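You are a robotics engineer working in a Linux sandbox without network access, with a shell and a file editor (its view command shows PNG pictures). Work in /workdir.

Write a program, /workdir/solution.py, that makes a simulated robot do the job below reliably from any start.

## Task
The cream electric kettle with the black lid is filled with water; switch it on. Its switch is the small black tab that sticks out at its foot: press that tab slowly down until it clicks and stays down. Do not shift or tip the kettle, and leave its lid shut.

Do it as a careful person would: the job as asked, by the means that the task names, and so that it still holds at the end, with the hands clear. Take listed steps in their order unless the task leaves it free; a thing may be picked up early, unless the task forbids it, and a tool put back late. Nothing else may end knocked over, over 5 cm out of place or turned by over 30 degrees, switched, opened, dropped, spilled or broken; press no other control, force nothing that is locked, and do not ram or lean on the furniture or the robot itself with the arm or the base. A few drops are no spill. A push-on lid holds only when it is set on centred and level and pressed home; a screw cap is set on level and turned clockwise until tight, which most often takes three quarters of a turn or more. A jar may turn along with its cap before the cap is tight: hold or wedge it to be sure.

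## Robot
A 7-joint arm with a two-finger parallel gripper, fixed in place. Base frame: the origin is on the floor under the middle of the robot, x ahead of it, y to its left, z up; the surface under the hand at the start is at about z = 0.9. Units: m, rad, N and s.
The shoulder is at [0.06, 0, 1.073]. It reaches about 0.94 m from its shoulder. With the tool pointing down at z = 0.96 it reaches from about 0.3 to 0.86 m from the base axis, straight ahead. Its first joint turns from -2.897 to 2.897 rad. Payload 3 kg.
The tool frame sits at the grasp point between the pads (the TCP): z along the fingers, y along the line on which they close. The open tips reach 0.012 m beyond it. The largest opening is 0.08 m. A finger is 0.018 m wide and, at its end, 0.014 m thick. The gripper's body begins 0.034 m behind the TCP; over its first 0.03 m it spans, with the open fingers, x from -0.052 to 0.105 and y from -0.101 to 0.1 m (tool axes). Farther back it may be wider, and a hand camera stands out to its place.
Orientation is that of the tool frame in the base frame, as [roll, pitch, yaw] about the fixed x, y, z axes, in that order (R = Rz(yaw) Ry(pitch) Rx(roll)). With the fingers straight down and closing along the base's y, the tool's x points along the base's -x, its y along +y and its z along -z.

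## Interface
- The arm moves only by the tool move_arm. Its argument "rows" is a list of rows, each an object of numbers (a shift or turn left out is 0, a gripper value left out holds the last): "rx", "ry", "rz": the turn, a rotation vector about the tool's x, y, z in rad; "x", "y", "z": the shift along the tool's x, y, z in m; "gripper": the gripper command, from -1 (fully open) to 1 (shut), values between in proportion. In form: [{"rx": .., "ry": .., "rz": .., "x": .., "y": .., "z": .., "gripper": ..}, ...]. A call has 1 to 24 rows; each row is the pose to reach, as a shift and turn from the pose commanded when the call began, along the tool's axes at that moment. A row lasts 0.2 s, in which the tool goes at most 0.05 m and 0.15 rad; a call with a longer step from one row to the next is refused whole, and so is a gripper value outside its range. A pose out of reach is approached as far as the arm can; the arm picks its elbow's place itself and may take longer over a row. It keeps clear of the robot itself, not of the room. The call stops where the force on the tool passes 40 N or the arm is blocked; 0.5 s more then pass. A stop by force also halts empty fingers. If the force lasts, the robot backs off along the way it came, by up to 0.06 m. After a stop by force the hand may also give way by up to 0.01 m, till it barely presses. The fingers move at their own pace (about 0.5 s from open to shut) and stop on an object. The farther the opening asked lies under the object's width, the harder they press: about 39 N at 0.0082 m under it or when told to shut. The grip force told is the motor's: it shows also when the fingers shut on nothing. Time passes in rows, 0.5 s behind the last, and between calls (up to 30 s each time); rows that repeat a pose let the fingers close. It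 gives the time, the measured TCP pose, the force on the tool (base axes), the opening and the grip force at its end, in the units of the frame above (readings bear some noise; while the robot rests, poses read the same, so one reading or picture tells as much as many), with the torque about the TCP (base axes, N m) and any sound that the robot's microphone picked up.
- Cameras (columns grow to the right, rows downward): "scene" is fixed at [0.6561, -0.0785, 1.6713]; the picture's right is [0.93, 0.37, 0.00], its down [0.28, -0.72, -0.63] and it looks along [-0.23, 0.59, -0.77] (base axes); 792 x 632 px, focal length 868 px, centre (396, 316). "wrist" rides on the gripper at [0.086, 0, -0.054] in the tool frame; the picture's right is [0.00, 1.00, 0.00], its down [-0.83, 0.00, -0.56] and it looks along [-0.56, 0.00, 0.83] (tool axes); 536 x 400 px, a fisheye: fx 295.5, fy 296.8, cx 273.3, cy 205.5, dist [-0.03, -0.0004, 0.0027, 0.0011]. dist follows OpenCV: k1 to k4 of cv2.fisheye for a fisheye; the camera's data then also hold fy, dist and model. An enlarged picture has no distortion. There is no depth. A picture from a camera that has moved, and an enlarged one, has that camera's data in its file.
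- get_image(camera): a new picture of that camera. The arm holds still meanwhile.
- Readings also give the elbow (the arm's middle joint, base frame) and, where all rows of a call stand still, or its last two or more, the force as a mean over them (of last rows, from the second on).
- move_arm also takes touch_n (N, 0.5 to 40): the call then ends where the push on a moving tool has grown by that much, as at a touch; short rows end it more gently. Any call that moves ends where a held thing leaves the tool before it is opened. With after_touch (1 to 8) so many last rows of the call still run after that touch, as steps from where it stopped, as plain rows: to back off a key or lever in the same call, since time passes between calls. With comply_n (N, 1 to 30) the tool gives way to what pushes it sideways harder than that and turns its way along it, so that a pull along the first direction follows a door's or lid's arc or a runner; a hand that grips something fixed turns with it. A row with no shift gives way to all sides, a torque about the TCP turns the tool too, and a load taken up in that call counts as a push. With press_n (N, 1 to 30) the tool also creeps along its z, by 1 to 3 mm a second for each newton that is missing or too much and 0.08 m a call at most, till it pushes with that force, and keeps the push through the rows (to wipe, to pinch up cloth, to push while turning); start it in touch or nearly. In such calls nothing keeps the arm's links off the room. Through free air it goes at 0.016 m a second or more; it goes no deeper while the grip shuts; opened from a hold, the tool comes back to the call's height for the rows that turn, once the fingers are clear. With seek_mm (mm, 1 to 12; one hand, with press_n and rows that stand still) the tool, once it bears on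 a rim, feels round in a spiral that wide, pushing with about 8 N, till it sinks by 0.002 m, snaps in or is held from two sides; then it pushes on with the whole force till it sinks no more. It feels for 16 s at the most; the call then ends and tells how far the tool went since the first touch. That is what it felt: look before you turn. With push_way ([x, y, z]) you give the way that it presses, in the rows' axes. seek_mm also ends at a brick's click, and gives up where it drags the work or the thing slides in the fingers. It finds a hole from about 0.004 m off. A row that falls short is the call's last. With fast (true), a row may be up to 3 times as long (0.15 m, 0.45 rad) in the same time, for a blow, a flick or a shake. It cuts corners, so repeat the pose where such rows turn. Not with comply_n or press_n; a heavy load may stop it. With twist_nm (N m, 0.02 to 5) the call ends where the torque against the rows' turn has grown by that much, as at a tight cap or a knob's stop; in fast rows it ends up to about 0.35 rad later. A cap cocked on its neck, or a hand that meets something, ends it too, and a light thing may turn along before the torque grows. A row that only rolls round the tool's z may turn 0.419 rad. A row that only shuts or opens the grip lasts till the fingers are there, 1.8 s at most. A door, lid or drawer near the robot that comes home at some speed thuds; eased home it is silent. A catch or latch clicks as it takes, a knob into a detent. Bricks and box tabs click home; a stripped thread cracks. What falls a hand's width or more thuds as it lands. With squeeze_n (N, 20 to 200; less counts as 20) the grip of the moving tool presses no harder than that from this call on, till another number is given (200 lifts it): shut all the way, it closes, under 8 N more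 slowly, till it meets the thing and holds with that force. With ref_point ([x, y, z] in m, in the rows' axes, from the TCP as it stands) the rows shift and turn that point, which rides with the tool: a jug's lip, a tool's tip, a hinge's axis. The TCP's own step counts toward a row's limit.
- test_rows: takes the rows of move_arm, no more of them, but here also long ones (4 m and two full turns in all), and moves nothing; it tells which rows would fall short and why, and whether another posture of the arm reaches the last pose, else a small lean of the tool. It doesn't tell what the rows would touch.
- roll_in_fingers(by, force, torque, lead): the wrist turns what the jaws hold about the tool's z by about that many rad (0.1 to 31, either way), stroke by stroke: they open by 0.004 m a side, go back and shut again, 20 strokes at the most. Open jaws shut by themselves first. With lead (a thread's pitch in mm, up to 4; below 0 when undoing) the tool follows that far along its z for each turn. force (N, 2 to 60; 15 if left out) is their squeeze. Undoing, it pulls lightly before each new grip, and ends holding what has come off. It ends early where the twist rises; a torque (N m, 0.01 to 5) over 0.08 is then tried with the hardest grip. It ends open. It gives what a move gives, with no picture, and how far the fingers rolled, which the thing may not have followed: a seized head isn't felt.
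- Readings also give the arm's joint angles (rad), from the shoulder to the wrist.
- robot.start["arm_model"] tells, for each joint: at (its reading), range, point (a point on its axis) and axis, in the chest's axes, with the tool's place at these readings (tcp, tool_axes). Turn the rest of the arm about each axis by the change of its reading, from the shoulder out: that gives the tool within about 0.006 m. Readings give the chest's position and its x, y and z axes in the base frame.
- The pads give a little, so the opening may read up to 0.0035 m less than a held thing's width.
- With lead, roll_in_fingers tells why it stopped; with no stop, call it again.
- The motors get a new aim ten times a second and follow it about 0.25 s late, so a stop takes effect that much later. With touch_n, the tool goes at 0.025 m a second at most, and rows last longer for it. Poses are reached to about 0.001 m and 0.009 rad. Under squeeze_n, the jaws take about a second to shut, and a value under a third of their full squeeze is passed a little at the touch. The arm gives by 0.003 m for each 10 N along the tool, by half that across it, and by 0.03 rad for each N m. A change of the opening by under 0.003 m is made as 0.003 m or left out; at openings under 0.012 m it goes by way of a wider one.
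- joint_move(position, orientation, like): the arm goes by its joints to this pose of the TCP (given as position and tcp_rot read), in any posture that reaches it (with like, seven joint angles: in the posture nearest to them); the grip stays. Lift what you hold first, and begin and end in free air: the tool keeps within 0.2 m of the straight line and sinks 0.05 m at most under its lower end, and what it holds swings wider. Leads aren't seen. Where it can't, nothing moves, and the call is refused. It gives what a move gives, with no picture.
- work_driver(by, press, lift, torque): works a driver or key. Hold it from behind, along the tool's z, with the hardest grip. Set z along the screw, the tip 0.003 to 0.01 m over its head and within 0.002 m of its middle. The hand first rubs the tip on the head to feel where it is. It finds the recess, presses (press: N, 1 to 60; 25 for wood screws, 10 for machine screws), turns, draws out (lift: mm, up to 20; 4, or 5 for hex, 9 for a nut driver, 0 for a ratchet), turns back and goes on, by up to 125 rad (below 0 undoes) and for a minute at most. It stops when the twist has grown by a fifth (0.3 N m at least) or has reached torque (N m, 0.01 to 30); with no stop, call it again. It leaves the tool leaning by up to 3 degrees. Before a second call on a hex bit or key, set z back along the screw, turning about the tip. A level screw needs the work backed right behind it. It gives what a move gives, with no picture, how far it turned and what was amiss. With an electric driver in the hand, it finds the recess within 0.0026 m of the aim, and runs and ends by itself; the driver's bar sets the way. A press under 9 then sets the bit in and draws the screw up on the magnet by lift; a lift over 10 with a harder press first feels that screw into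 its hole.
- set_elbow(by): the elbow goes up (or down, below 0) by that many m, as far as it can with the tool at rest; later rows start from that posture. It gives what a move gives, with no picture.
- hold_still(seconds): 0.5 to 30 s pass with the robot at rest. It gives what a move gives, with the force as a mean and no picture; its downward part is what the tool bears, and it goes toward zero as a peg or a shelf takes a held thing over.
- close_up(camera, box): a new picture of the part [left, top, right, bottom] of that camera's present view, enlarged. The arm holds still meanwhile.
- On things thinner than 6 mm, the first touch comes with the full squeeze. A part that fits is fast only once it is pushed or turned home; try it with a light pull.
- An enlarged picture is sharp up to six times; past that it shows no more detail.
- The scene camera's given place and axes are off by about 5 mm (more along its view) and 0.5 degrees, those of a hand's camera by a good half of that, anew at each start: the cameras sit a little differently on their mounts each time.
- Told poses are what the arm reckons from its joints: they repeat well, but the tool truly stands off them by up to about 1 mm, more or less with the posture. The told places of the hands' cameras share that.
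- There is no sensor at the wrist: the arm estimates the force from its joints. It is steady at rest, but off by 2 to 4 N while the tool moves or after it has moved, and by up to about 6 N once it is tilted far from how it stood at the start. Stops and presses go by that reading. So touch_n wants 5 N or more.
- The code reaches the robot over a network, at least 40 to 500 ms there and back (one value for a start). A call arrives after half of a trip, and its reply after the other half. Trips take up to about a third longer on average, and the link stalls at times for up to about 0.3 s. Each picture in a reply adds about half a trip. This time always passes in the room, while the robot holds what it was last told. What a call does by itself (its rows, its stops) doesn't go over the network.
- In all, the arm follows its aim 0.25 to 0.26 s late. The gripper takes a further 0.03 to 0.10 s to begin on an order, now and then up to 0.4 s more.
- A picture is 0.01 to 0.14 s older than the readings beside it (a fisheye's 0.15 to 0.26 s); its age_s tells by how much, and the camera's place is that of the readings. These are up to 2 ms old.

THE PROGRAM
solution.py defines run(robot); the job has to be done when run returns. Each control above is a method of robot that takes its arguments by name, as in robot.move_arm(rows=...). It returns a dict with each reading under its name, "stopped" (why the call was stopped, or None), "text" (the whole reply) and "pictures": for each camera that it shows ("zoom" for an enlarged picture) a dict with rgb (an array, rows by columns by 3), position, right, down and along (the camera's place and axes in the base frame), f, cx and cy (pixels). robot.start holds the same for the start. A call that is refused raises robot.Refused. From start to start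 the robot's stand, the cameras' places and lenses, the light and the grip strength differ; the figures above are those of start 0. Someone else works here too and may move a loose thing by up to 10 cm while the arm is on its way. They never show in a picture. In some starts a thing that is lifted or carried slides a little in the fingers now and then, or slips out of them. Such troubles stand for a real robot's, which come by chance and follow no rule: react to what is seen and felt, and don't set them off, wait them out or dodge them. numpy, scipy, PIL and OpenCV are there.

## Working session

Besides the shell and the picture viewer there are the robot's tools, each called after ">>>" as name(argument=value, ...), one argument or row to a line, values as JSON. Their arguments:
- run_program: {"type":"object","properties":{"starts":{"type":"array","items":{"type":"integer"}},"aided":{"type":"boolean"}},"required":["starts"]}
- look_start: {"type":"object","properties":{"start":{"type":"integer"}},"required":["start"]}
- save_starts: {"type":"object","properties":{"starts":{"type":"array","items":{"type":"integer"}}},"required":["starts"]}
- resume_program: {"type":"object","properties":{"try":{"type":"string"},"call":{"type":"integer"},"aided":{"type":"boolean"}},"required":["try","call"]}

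Start 0 reads:
clock: 0.0
position: [0.3777, 0.2983, 1.2046]
tcp_rot: [3.142, 0.0, 3.142]
ft_force: [0.0, 0.0, 0.0]
ft_torque: [0.0, 0.0, 0.0]
grip_width: 0.0799
finger_force: 0.0
joint angles: [0.719, -0.393, 0.028, 2.136, 0.01, 1.398, 0.744]
elbow: [0.025, -0.0279, 1.397]
chest position: [-0.0001, -0.0001, 1.0731]
chest axes: [[1.0, -0.0002, 0.0], [0.0002, 1.0, 0.0], [0.0, 0.0, 1.0]]
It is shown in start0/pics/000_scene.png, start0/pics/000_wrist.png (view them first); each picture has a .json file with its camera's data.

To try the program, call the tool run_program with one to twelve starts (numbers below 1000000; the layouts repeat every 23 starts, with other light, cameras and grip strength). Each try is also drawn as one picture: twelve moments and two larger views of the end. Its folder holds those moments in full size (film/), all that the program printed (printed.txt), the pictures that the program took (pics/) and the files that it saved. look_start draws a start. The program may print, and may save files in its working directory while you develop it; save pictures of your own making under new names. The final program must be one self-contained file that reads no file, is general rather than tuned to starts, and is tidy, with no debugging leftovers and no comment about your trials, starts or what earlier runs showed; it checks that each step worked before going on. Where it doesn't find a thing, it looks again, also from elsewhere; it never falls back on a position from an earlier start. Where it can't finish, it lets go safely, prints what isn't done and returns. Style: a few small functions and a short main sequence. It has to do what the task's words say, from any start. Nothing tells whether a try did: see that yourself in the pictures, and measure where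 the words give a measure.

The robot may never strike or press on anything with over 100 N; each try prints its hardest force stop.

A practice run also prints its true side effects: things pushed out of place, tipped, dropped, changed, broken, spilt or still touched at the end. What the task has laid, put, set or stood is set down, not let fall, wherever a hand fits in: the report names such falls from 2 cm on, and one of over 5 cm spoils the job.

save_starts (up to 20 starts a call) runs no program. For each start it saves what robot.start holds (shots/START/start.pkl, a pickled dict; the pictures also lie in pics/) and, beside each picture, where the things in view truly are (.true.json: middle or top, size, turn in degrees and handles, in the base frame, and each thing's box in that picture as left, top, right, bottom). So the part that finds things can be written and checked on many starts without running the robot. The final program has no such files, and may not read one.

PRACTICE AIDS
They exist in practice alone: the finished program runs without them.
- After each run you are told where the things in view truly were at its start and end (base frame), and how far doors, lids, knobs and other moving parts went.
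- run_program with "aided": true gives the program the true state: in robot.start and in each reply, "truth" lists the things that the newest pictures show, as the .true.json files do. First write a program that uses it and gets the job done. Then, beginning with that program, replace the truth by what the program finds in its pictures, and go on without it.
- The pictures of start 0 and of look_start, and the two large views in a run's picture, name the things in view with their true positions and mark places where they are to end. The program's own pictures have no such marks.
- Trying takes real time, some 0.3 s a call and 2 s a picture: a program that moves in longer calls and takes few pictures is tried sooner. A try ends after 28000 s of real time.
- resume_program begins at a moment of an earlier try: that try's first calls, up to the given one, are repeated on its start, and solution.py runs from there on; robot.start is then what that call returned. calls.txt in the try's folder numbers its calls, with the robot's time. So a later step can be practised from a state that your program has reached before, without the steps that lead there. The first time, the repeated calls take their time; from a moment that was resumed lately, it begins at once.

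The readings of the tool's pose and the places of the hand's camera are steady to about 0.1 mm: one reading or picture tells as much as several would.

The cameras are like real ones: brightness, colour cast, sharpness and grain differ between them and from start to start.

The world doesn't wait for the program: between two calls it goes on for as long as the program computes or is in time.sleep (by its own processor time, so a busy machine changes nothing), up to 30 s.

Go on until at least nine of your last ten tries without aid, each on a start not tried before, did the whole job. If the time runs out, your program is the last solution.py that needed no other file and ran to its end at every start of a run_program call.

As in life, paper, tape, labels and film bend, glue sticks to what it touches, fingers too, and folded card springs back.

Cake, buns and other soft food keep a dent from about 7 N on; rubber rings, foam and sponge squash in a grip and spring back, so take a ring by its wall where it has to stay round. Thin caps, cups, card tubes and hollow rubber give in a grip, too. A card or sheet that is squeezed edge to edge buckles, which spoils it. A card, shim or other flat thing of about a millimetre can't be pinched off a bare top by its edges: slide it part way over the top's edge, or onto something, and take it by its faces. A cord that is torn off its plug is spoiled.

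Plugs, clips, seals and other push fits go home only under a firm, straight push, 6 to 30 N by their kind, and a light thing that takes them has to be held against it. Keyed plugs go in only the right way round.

```bash
cd /workdir; ls -laR . | head -50; cat start0/pics/*.json
```

```text
.:
total 16
drwxr-xr-x  4 agent agent 4096 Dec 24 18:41 .
drwxr-xr-x 22 root  root  4096 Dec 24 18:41 ..
drwxr-xr-x  2 agent agent 4096 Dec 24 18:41 pics
drwxr-xr-x  3 agent agent 4096 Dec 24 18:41 start0

./pics:
total 8
drwxr-xr-x 2 agent agent 4096 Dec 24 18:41 .
drwxr-xr-x 4 agent agent 4096 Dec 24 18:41 ..

./start0:
total 12
drwxr-xr-x 3 agent agent 4096 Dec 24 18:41 .
drwxr-xr-x 4 agent agent 4096 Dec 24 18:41 ..
drwxr-xr-x 2 agent agent 4096 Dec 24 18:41 pics

./start0/pics:
total 924
drwxr-xr-x 2 agent agent   4096 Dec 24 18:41 .
drwxr-xr-x 3 agent agent   4096 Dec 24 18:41 ..
-rw-r--r-- 1 agent agent    196 Jan  1  1970 000_scene.json
-rw-r--r-- 1 agent agent 668489 Jan  1  1970 000_scene.png
-rw-r--r-- 1 agent agent    268 Jan  1  1970 000_wrist.json
-rw-r--r-- 1 agent agent 257674 Jan  1  1970 000_wrist.png
{"position": [0.6561, -0.0785, 1.6713], "right": [0.93, 0.3676, 0.0], "down": [0.2847, -0.7204, -0.6324], "along": [-0.2324, 0.5881, -0.7747], "f": 868.2, "cx": 396.0, "cy": 316.0, "age_s": 0.049}{"position": [0.2906, 0.298, 1.2588], "right": [0.0004, 1.0, -0.0009], "down": [0.827, 0.0001, 0.5621], "along": [0.5621, -0.0009, -0.827], "f": 295.5, "cx": 273.3, "cy": 205.5, "fy": 296.8, "dist": [-0.03, -0.0004, 0.0027, 0.0011], "model": "fisheye", "age_s": 0.229}
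```

View /workdir/start0/pics/000_scene.png

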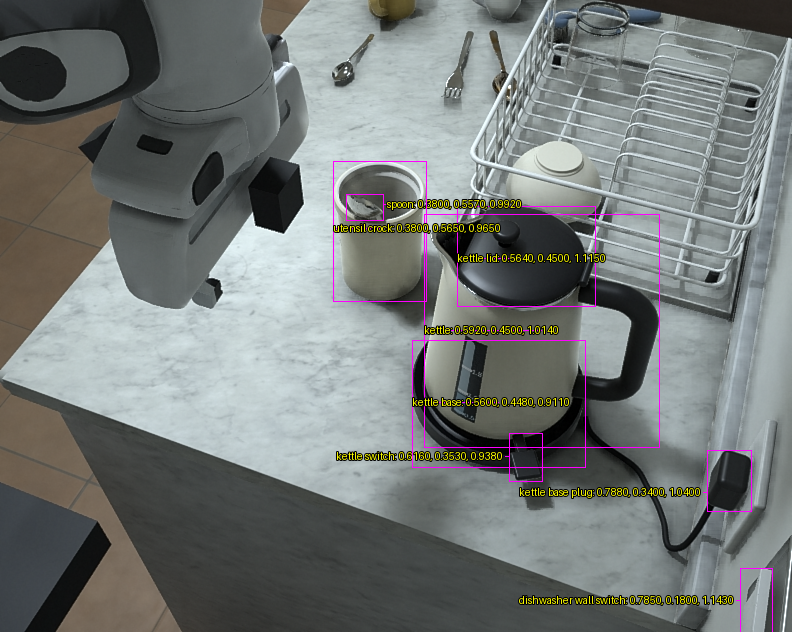

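View /workdir/start0/pics/000_wrist.png

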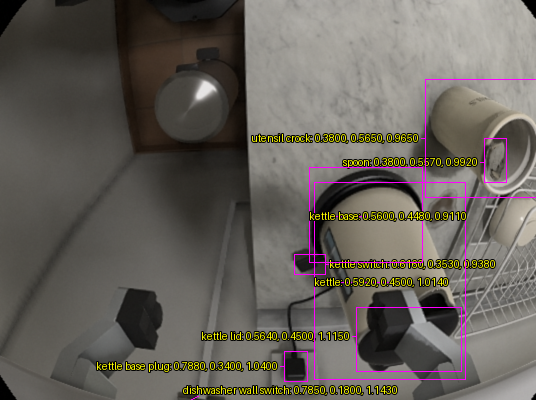

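>>> save_starts(
  starts=[0,1,2,3,4,5,6,7,8,9,10,11,12,13,14,15,16,17,18,19],
)

```text
shots/0: start.pkl, pics/000_scene.true.json, pics/000_wrist.true.json
shots/1: start.pkl, pics/000_scene.true.json, pics/000_wrist.true.json
shots/2: start.pkl, pics/000_scene.true.json, pics/000_wrist.true.json
shots/3: start.pkl, pics/000_scene.true.json, pics/000_wrist.true.json
shots/4: start.pkl, pics/000_scene.true.json, pics/000_wrist.true.json
shots/5: start.pkl, pics/000_scene.true.json, pics/000_wrist.true.json
shots/6: start.pkl, pics/000_scene.true.json, pics/000_wrist.true.json
shots/7: start.pkl, pics/000_scene.true.json, pics/000_wrist.true.json
shots/8: start.pkl, pics/000_scene.true.json, pics/000_wrist.true.json
shots/9: start.pkl, pics/000_scene.true.json, pics/000_wrist.true.json
shots/10: start.pkl, pics/000_scene.true.json, pics/000_wrist.true.json
shots/11: start.pkl, pics/000_scene.true.json, pics/000_wrist.true.json
shots/12: start.pkl, pics/000_scene.true.json, pics/000_wrist.true.json
shots/13: start.pkl, pics/000_scene.true.json, pics/000_wrist.true.json
shots/14: start.pkl, pics/000_scene.true.json, pics/000_wrist.true.json
shots/15: start.pkl, pics/000_scene.true.json, pics/000_wrist.true.json
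shots/16: start.pkl, pics/000_scene.true.json, pics/000_wrist.true.json
shots/17: start.pkl, pics/000_scene.true.json, pics/000_wrist.true.json
shots/18: start.pkl, pics/000_scene.true.json, pics/000_wrist.true.json
shots/19: start.pkl, pics/000_scene.true.json, pics/000_wrist.true.json
```

```bash
cd /workdir; ls -R shots | head -30; nproc; python3 -V; python3 -c "import cv2, scipy, numpy; print(cv2.__version__, scipy.__version__, numpy.__version__)"; pip list 2>/dev/null
```

```text
shots:
0
1
10
11
12
13
14
15
16
17
18
19
2
3
4
5
6
7
8
9

shots/0:
pics
start.pkl

shots/0/pics:
000_scene.json
000_scene.png
000_scene.true.json
2
Python 3.13.15
4.12.0 1.16.1 2.3.5
```

```bash
cd /workdir; cat shots/0/pics/000_scene.true.json; echo; python3 -c "
import pickle
d=pickle.load(open('shots/0/start.pkl','rb'))
for k,v in d.items():
    if k=='pictures':
        for c,p in v.items(): print(c,{a:(b.shape if a=='rgb' else b) for a,b in p.items()})
    else: print(k,v)
"
python3 -c "
from PIL import Image
for g in range(4):
    W=Image.new('RGB',(792*3,632*2))
    for j in range(6):
        s=g*6+j
        if s<20: W.paste(Image.open(f'shots/{s}/pics/000_scene.png'),((j%3)*792,(j//3)*632))
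    W.save(f'/tmp/m{g}.png')
"
```

```text
{"time_s": 0.0, "things": [{"name": "kettle switch", "centre": [0.616, 0.353, 0.938], "handles": [[0.618, 0.349, 0.942]], "moves": "turns", "axis": [0.87, 0.5, 0.0], "pivot": [0.596, 0.387, 0.938], "now": -0.0, "shut_open": [0.0, 14.0], "box": [509, 433, 542, 481]}, {"name": "kettle lid", "centre": [0.564, 0.45, 1.115], "handles": [[0.547, 0.45, 1.138]], "moves": "turns", "axis": [0.0, 1.0, 0.0], "pivot": [0.622, 0.45, 1.115], "now": -0.0, "shut_open": [0.0, 82.0], "box": [457, 206, 595, 306]}, {"name": "spoon", "centre": [0.38, 0.557, 0.992], "size": [0.189, 0.039, 0.018], "yaw": -90.0, "tilt": 55, "foot_top_z": [0.909, 1.075], "handles": [[0.38, 0.571, 0.97]], "box": [346, 194, 383, 220]}, {"name": "kettle", "centre": [0.592, 0.45, 1.014], "size": [0.219, 0.156, 0.196], "yaw": 0.0, "tilt": 0, "foot_top_z": [0.916, 1.112], "handles": [[0.685, 0.45, 1.029]], "box": [424, 214, 659, 447]}, {"name": "utensil crock", "centre": [0.38, 0.565, 0.965], "size": [0.1, 0.098, 0.13], "yaw": -90.0, "tilt": 0, "foot_top_z": [0.9, 1.03], "box": [333, 161, 426, 301]}, {"name": "kettle base", "centre": [0.56, 0.448, 0.911], "size": [0.179, 0.179, 0.023], "yaw": -90.0, "tilt": 0, "foot_top_z": [0.9, 0.923], "box": [412, 340, 585, 467]}, {"name": "dishwasher wall switch", "centre": [0.785, 0.18, 1.143], "handles": [[0.786, 0.18, 1.123]], "moves": "turns", "axis": [0.0, -1.0, 0.0], "pivot": [0.786, 0.18, 1.143], "now": 7.0, "shut_open": [-7.0, 7.0], "box": [740, 568, 772, 632]}, {"name": "kettle base plug", "centre": [0.788, 0.34, 1.04], "size": [0.036, 0.04, 0.043], "yaw": -90.0, "tilt": 90, "foot_top_z": [1.02, 1.06], "box": [707, 450, 751, 511]}]}
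stopped None
text clock: 0.0
position: [0.3777, 0.2983, 1.2046]
tcp_rot: [3.142, 0.0, 3.142]
ft_force: [0.0, 0.0, 0.0]
ft_torque: [0.0, 0.0, 0.0]
grip_width: 0.0799
finger_force: 0.0
joint angles: [0.719, -0.393, 0.028, 2.136, 0.01, 1.398, 0.744]
elbow: [0.025, -0.0279, 1.397]
chest position: [-0.0001, -0.0001, 1.0731]
chest axes: [[1.0, -0.0002, 0.0], [0.0002, 1.0, 0.0], [0.0, 0.0, 1.0]]
clock 0.0
position [0.3777, 0.2983, 1.2046]
tcp_rot [3.142, 0.0, 3.142]
ft_force [0.0, 0.0, 0.0]
ft_torque [0.0, 0.0, 0.0]
grip_width 0.0799
finger_force 0.0
joint angles [0.719, -0.393, 0.028, 2.136, 0.01, 1.398, 0.744]
elbow [0.025, -0.0279, 1.397]
chest position [-0.0001, -0.0001, 1.0731]
chest axes [[1.0, -0.0002, 0.0], [0.0002, 1.0, 0.0], [0.0, 0.0, 1.0]]
scene {'position': array([ 0.6561, -0.0785,  1.6713]), 'right': array([0.93  , 0.3676, 0.    ]), 'down': array([ 0.2847, -0.7204, -0.6324]), 'along': array([-0.2324,  0.5881, -0.7747]), 'f': 868.2, 'cx': 396.0, 'cy': 316.0, 'age_s': 0.049, 'rgb': (632, 792, 3)}
wrist {'position': array([0.2906, 0.298 , 1.2588]), 'right': array([ 4.e-04,  1.e+00, -9.e-04]), 'down': array([8.270e-01, 1.000e-04, 5.621e-01]), 'along': array([ 0.5621, -0.0009, -0.827 ]), 'f': 295.5, 'cx': 273.3, 'cy': 205.5, 'fy': 296.8, 'dist': array([-0.03  , -0.0004,  0.0027,  0.0011]), 'model': 'fisheye', 'age_s': 0.229, 'rgb': (400, 536, 3)}
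arm_model {'at': [0.7196, -0.3927, 0.02862, 2.13646, 0.011, 1.39766, 0.74403], 'range': [[-2.86234, 2.86234], [-1.72788, 1.72788], [-2.86234, 2.86234], [0.10472, 3.03687], [-2.86234, 2.86234], [-0.57596, 3.12414], [-3.64774, 2.07694]], 'point': [[0.06, 0.0, 0.0], [0.06, 0.0, 0.0], [-0.031, -0.0797, 0.2919], [0.0248, -0.0277, 0.3235], [0.3129, 0.2388, 0.3386], [0.3129, 0.2388, 0.3386], [0.3776, 0.2984, 0.2316]], 'axis': [[0.0, 0.0, 1.0], [-0.6591, 0.752, 0.0], [-0.2878, -0.2523, 0.9239], [-0.6787, 0.7343, -0.0109], [0.7247, 0.6672, -0.1722], [-0.6773, 0.7357, -0.0001], [0.0, -0.0001, -1.0]], 'slides': [False, False, False, False, False, False, False], 'tcp': [0.3776, 0.2984, 0.1316], 'tool_axes': [[-1.0, -0.0001, 0.0], [-0.0001, 1.0, -0.0001], [0.0, -0.0001, -1.0]]}
```

View /tmp/m0.png

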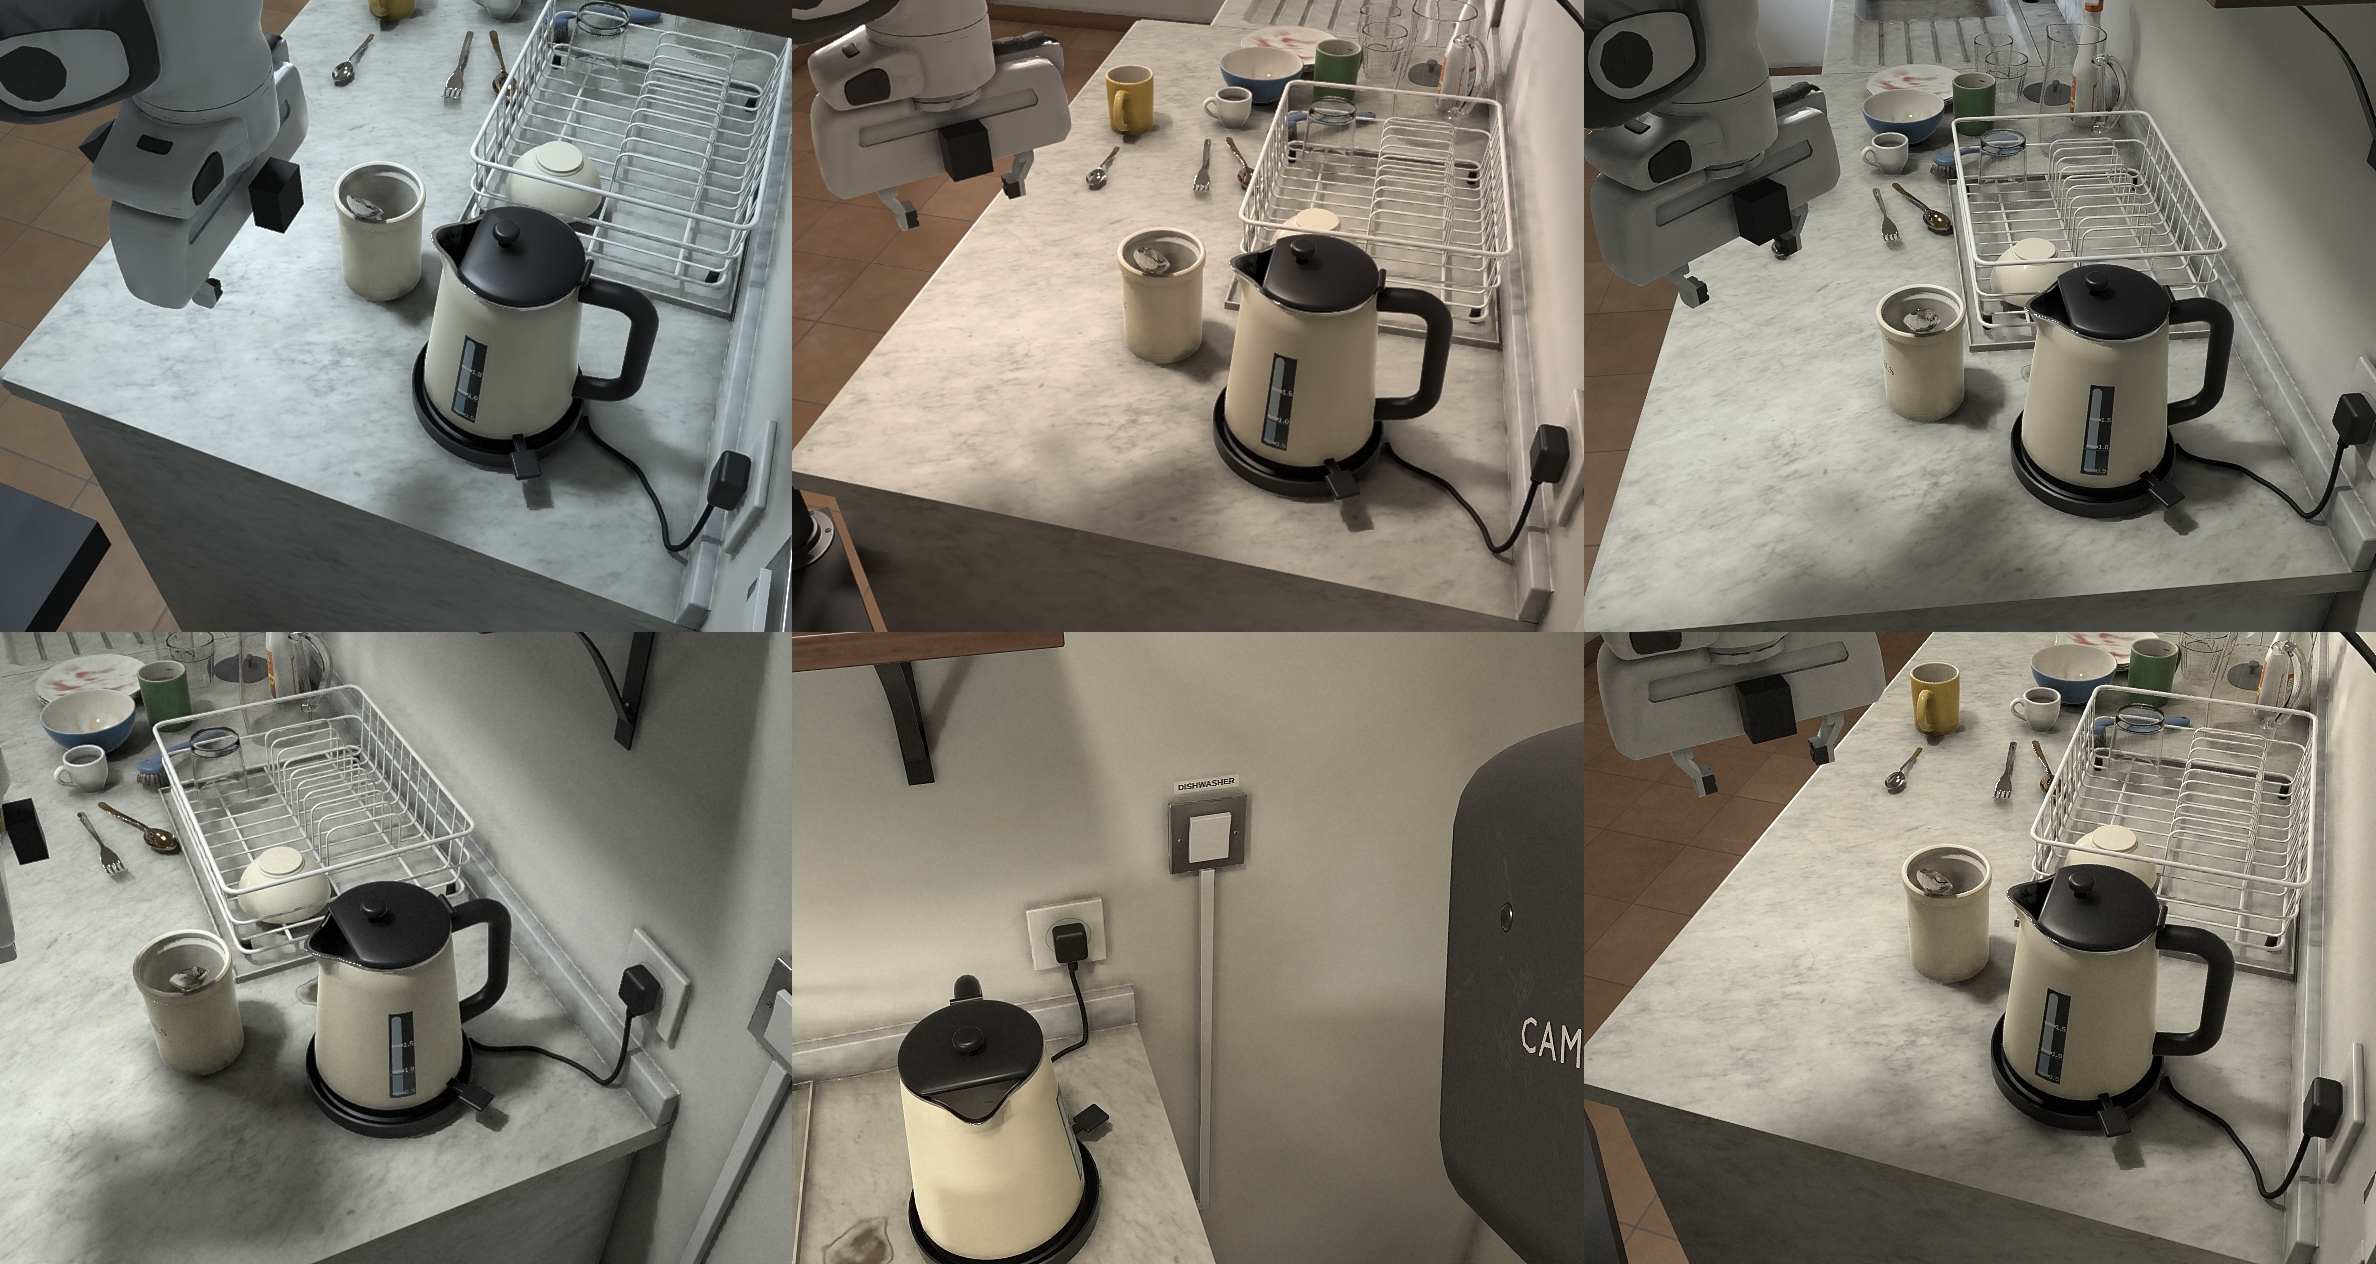

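View /tmp/m1.png

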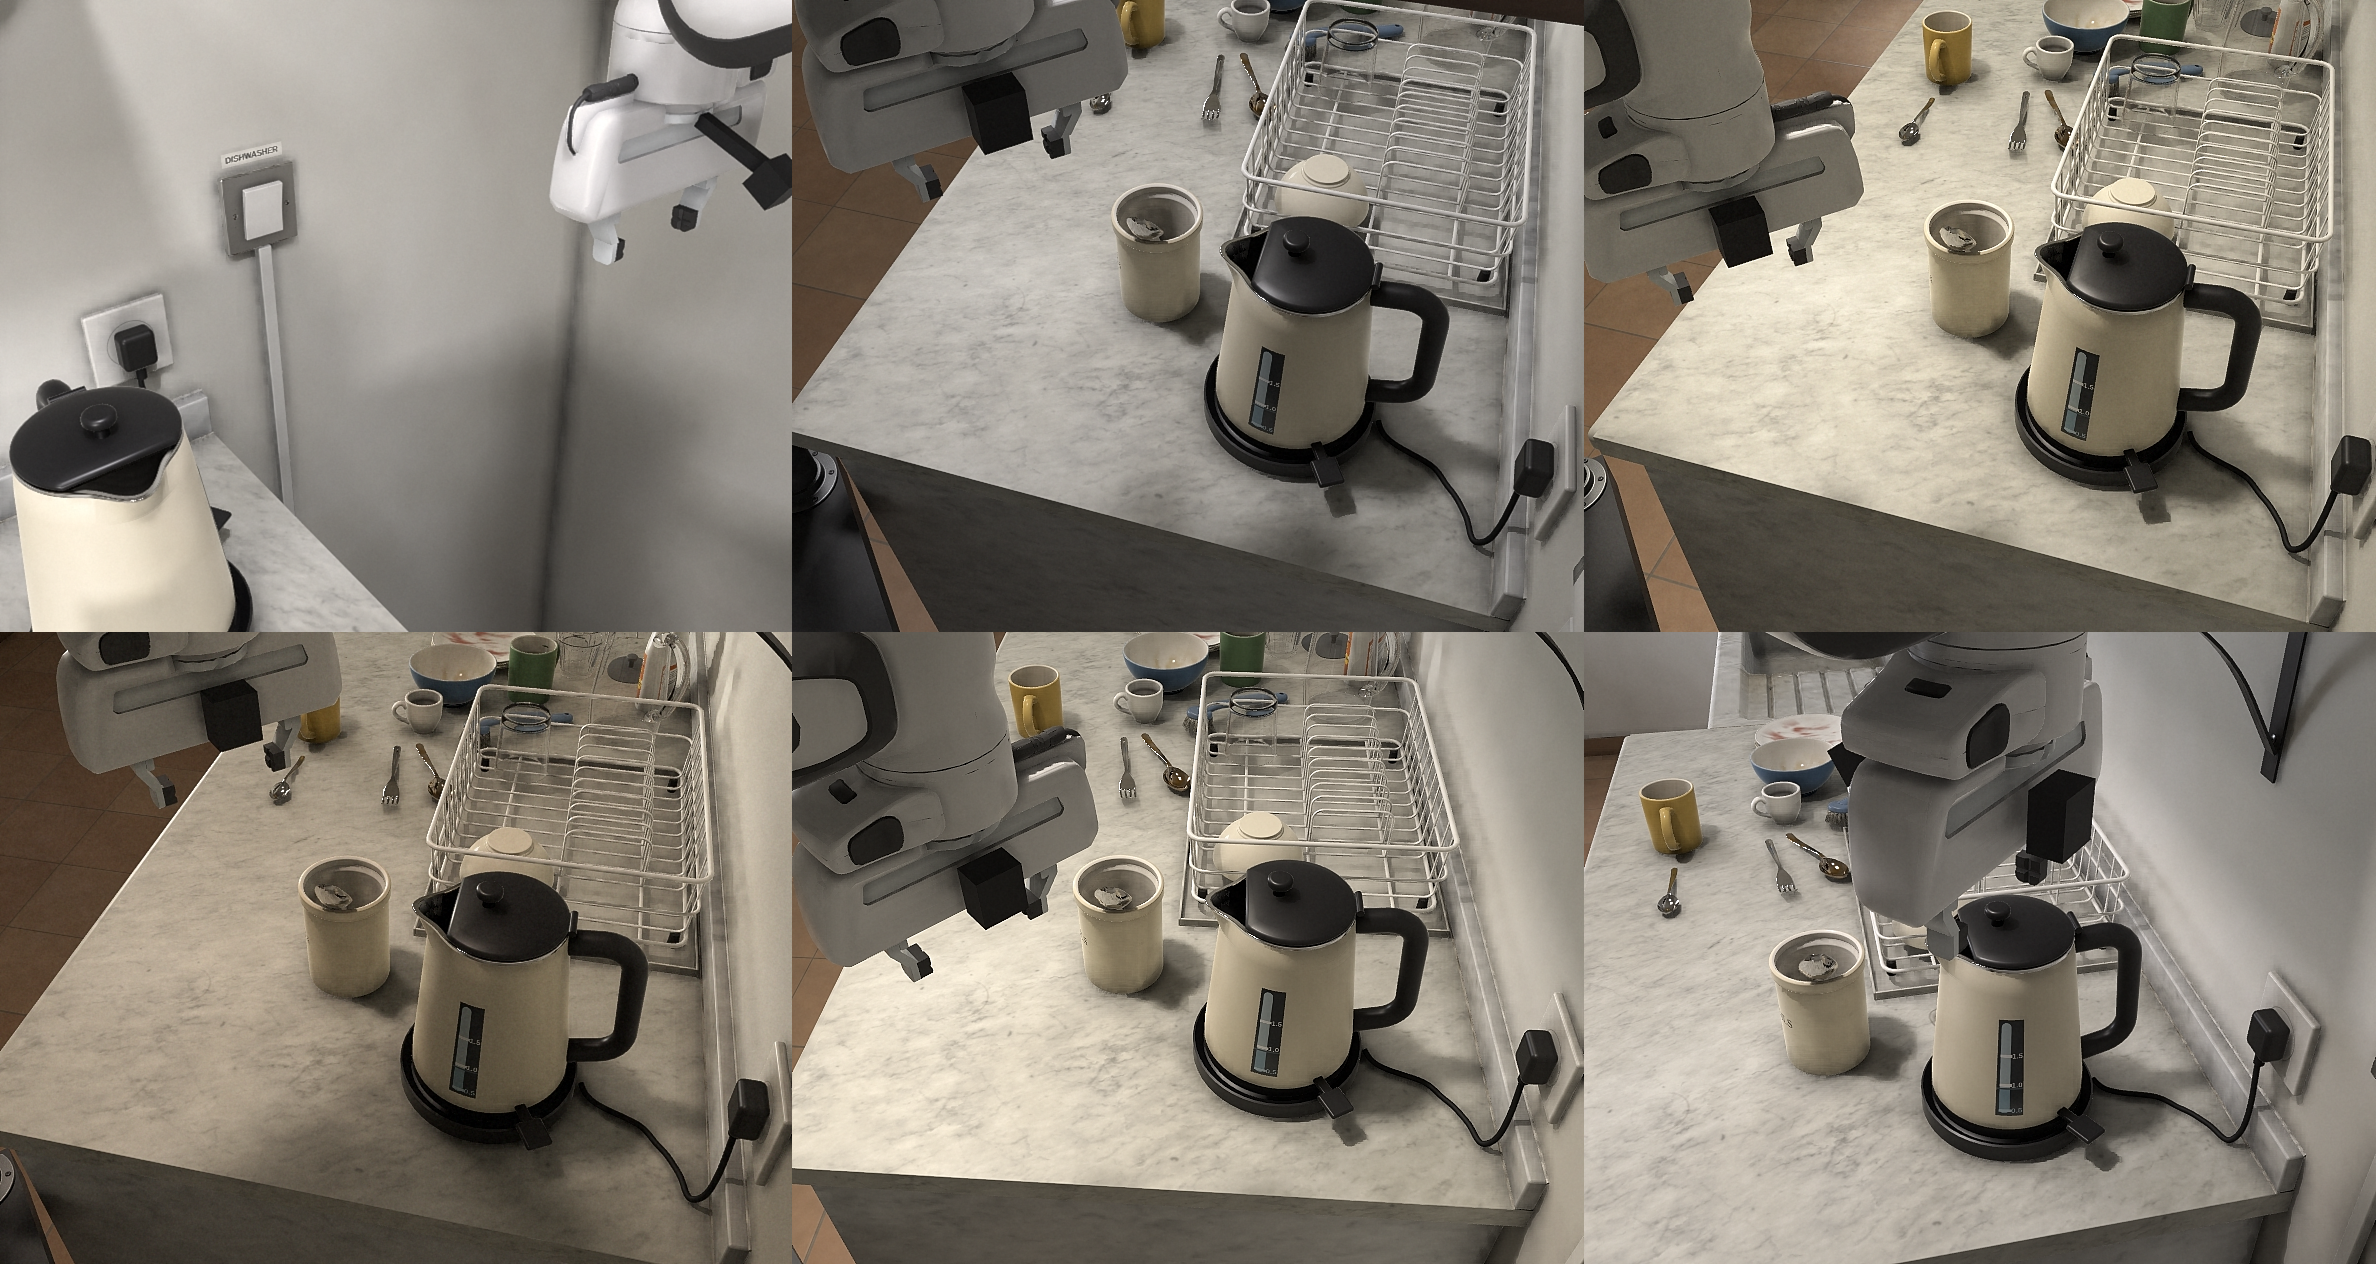

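View /tmp/m2.png

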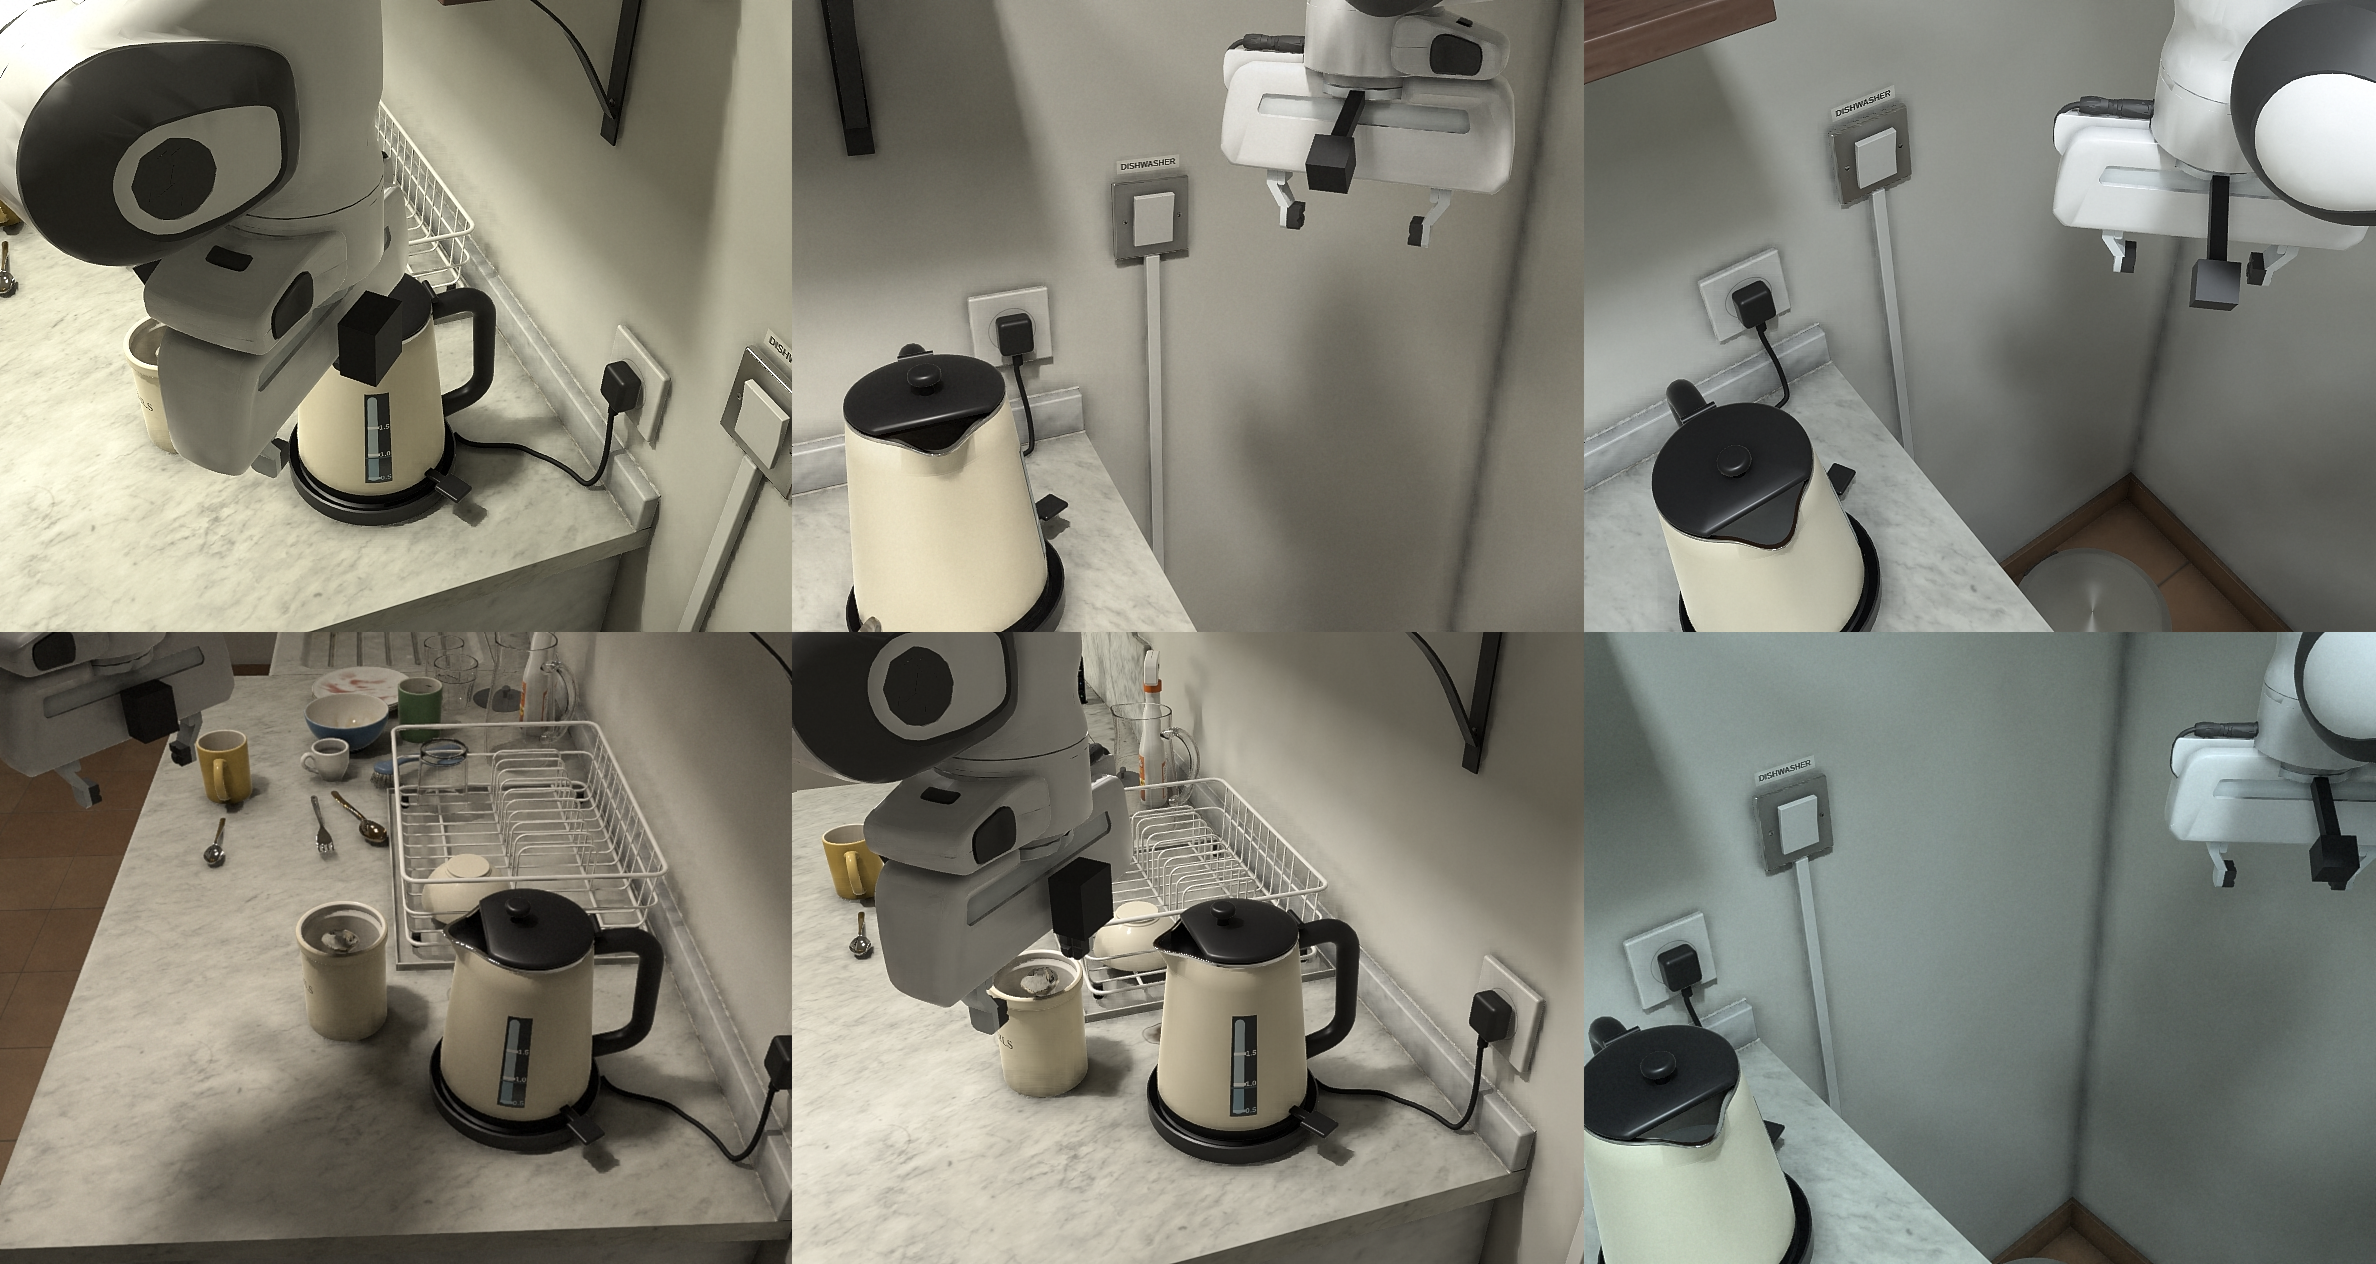

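>>> save_starts(
  starts=[20,21,22,23,24,25,26,27,28,29,30,31,32,33,34,35,36,37,38,39],
)

```text
shots/20: start.pkl, pics/000_scene.true.json, pics/000_wrist.true.json
shots/21: start.pkl, pics/000_scene.true.json, pics/000_wrist.true.json
shots/22: start.pkl, pics/000_scene.true.json, pics/000_wrist.true.json
shots/23: start.pkl, pics/000_scene.true.json, pics/000_wrist.true.json
shots/24: start.pkl, pics/000_scene.true.json, pics/000_wrist.true.json
shots/25: start.pkl, pics/000_scene.true.json, pics/000_wrist.true.json
shots/26: start.pkl, pics/000_scene.true.json, pics/000_wrist.true.json
shots/27: start.pkl, pics/000_scene.true.json, pics/000_wrist.true.json
shots/28: start.pkl, pics/000_scene.true.json, pics/000_wrist.true.json
shots/29: start.pkl, pics/000_scene.true.json, pics/000_wrist.true.json
shots/30: start.pkl, pics/000_scene.true.json, pics/000_wrist.true.json
shots/31: start.pkl, pics/000_scene.true.json, pics/000_wrist.true.json
shots/32: start.pkl, pics/000_scene.true.json, pics/000_wrist.true.json
shots/33: start.pkl, pics/000_scene.true.json, pics/000_wrist.true.json
shots/34: start.pkl, pics/000_scene.true.json, pics/000_wrist.true.json
shots/35: start.pkl, pics/000_scene.true.json, pics/000_wrist.true.json
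shots/36: start.pkl, pics/000_scene.true.json, pics/000_wrist.true.json
shots/37: start.pkl, pics/000_scene.true.json, pics/000_wrist.true.json
shots/38: start.pkl, pics/000_scene.true.json, pics/000_wrist.true.json
shots/39: start.pkl, pics/000_scene.true.json, pics/000_wrist.true.json
```

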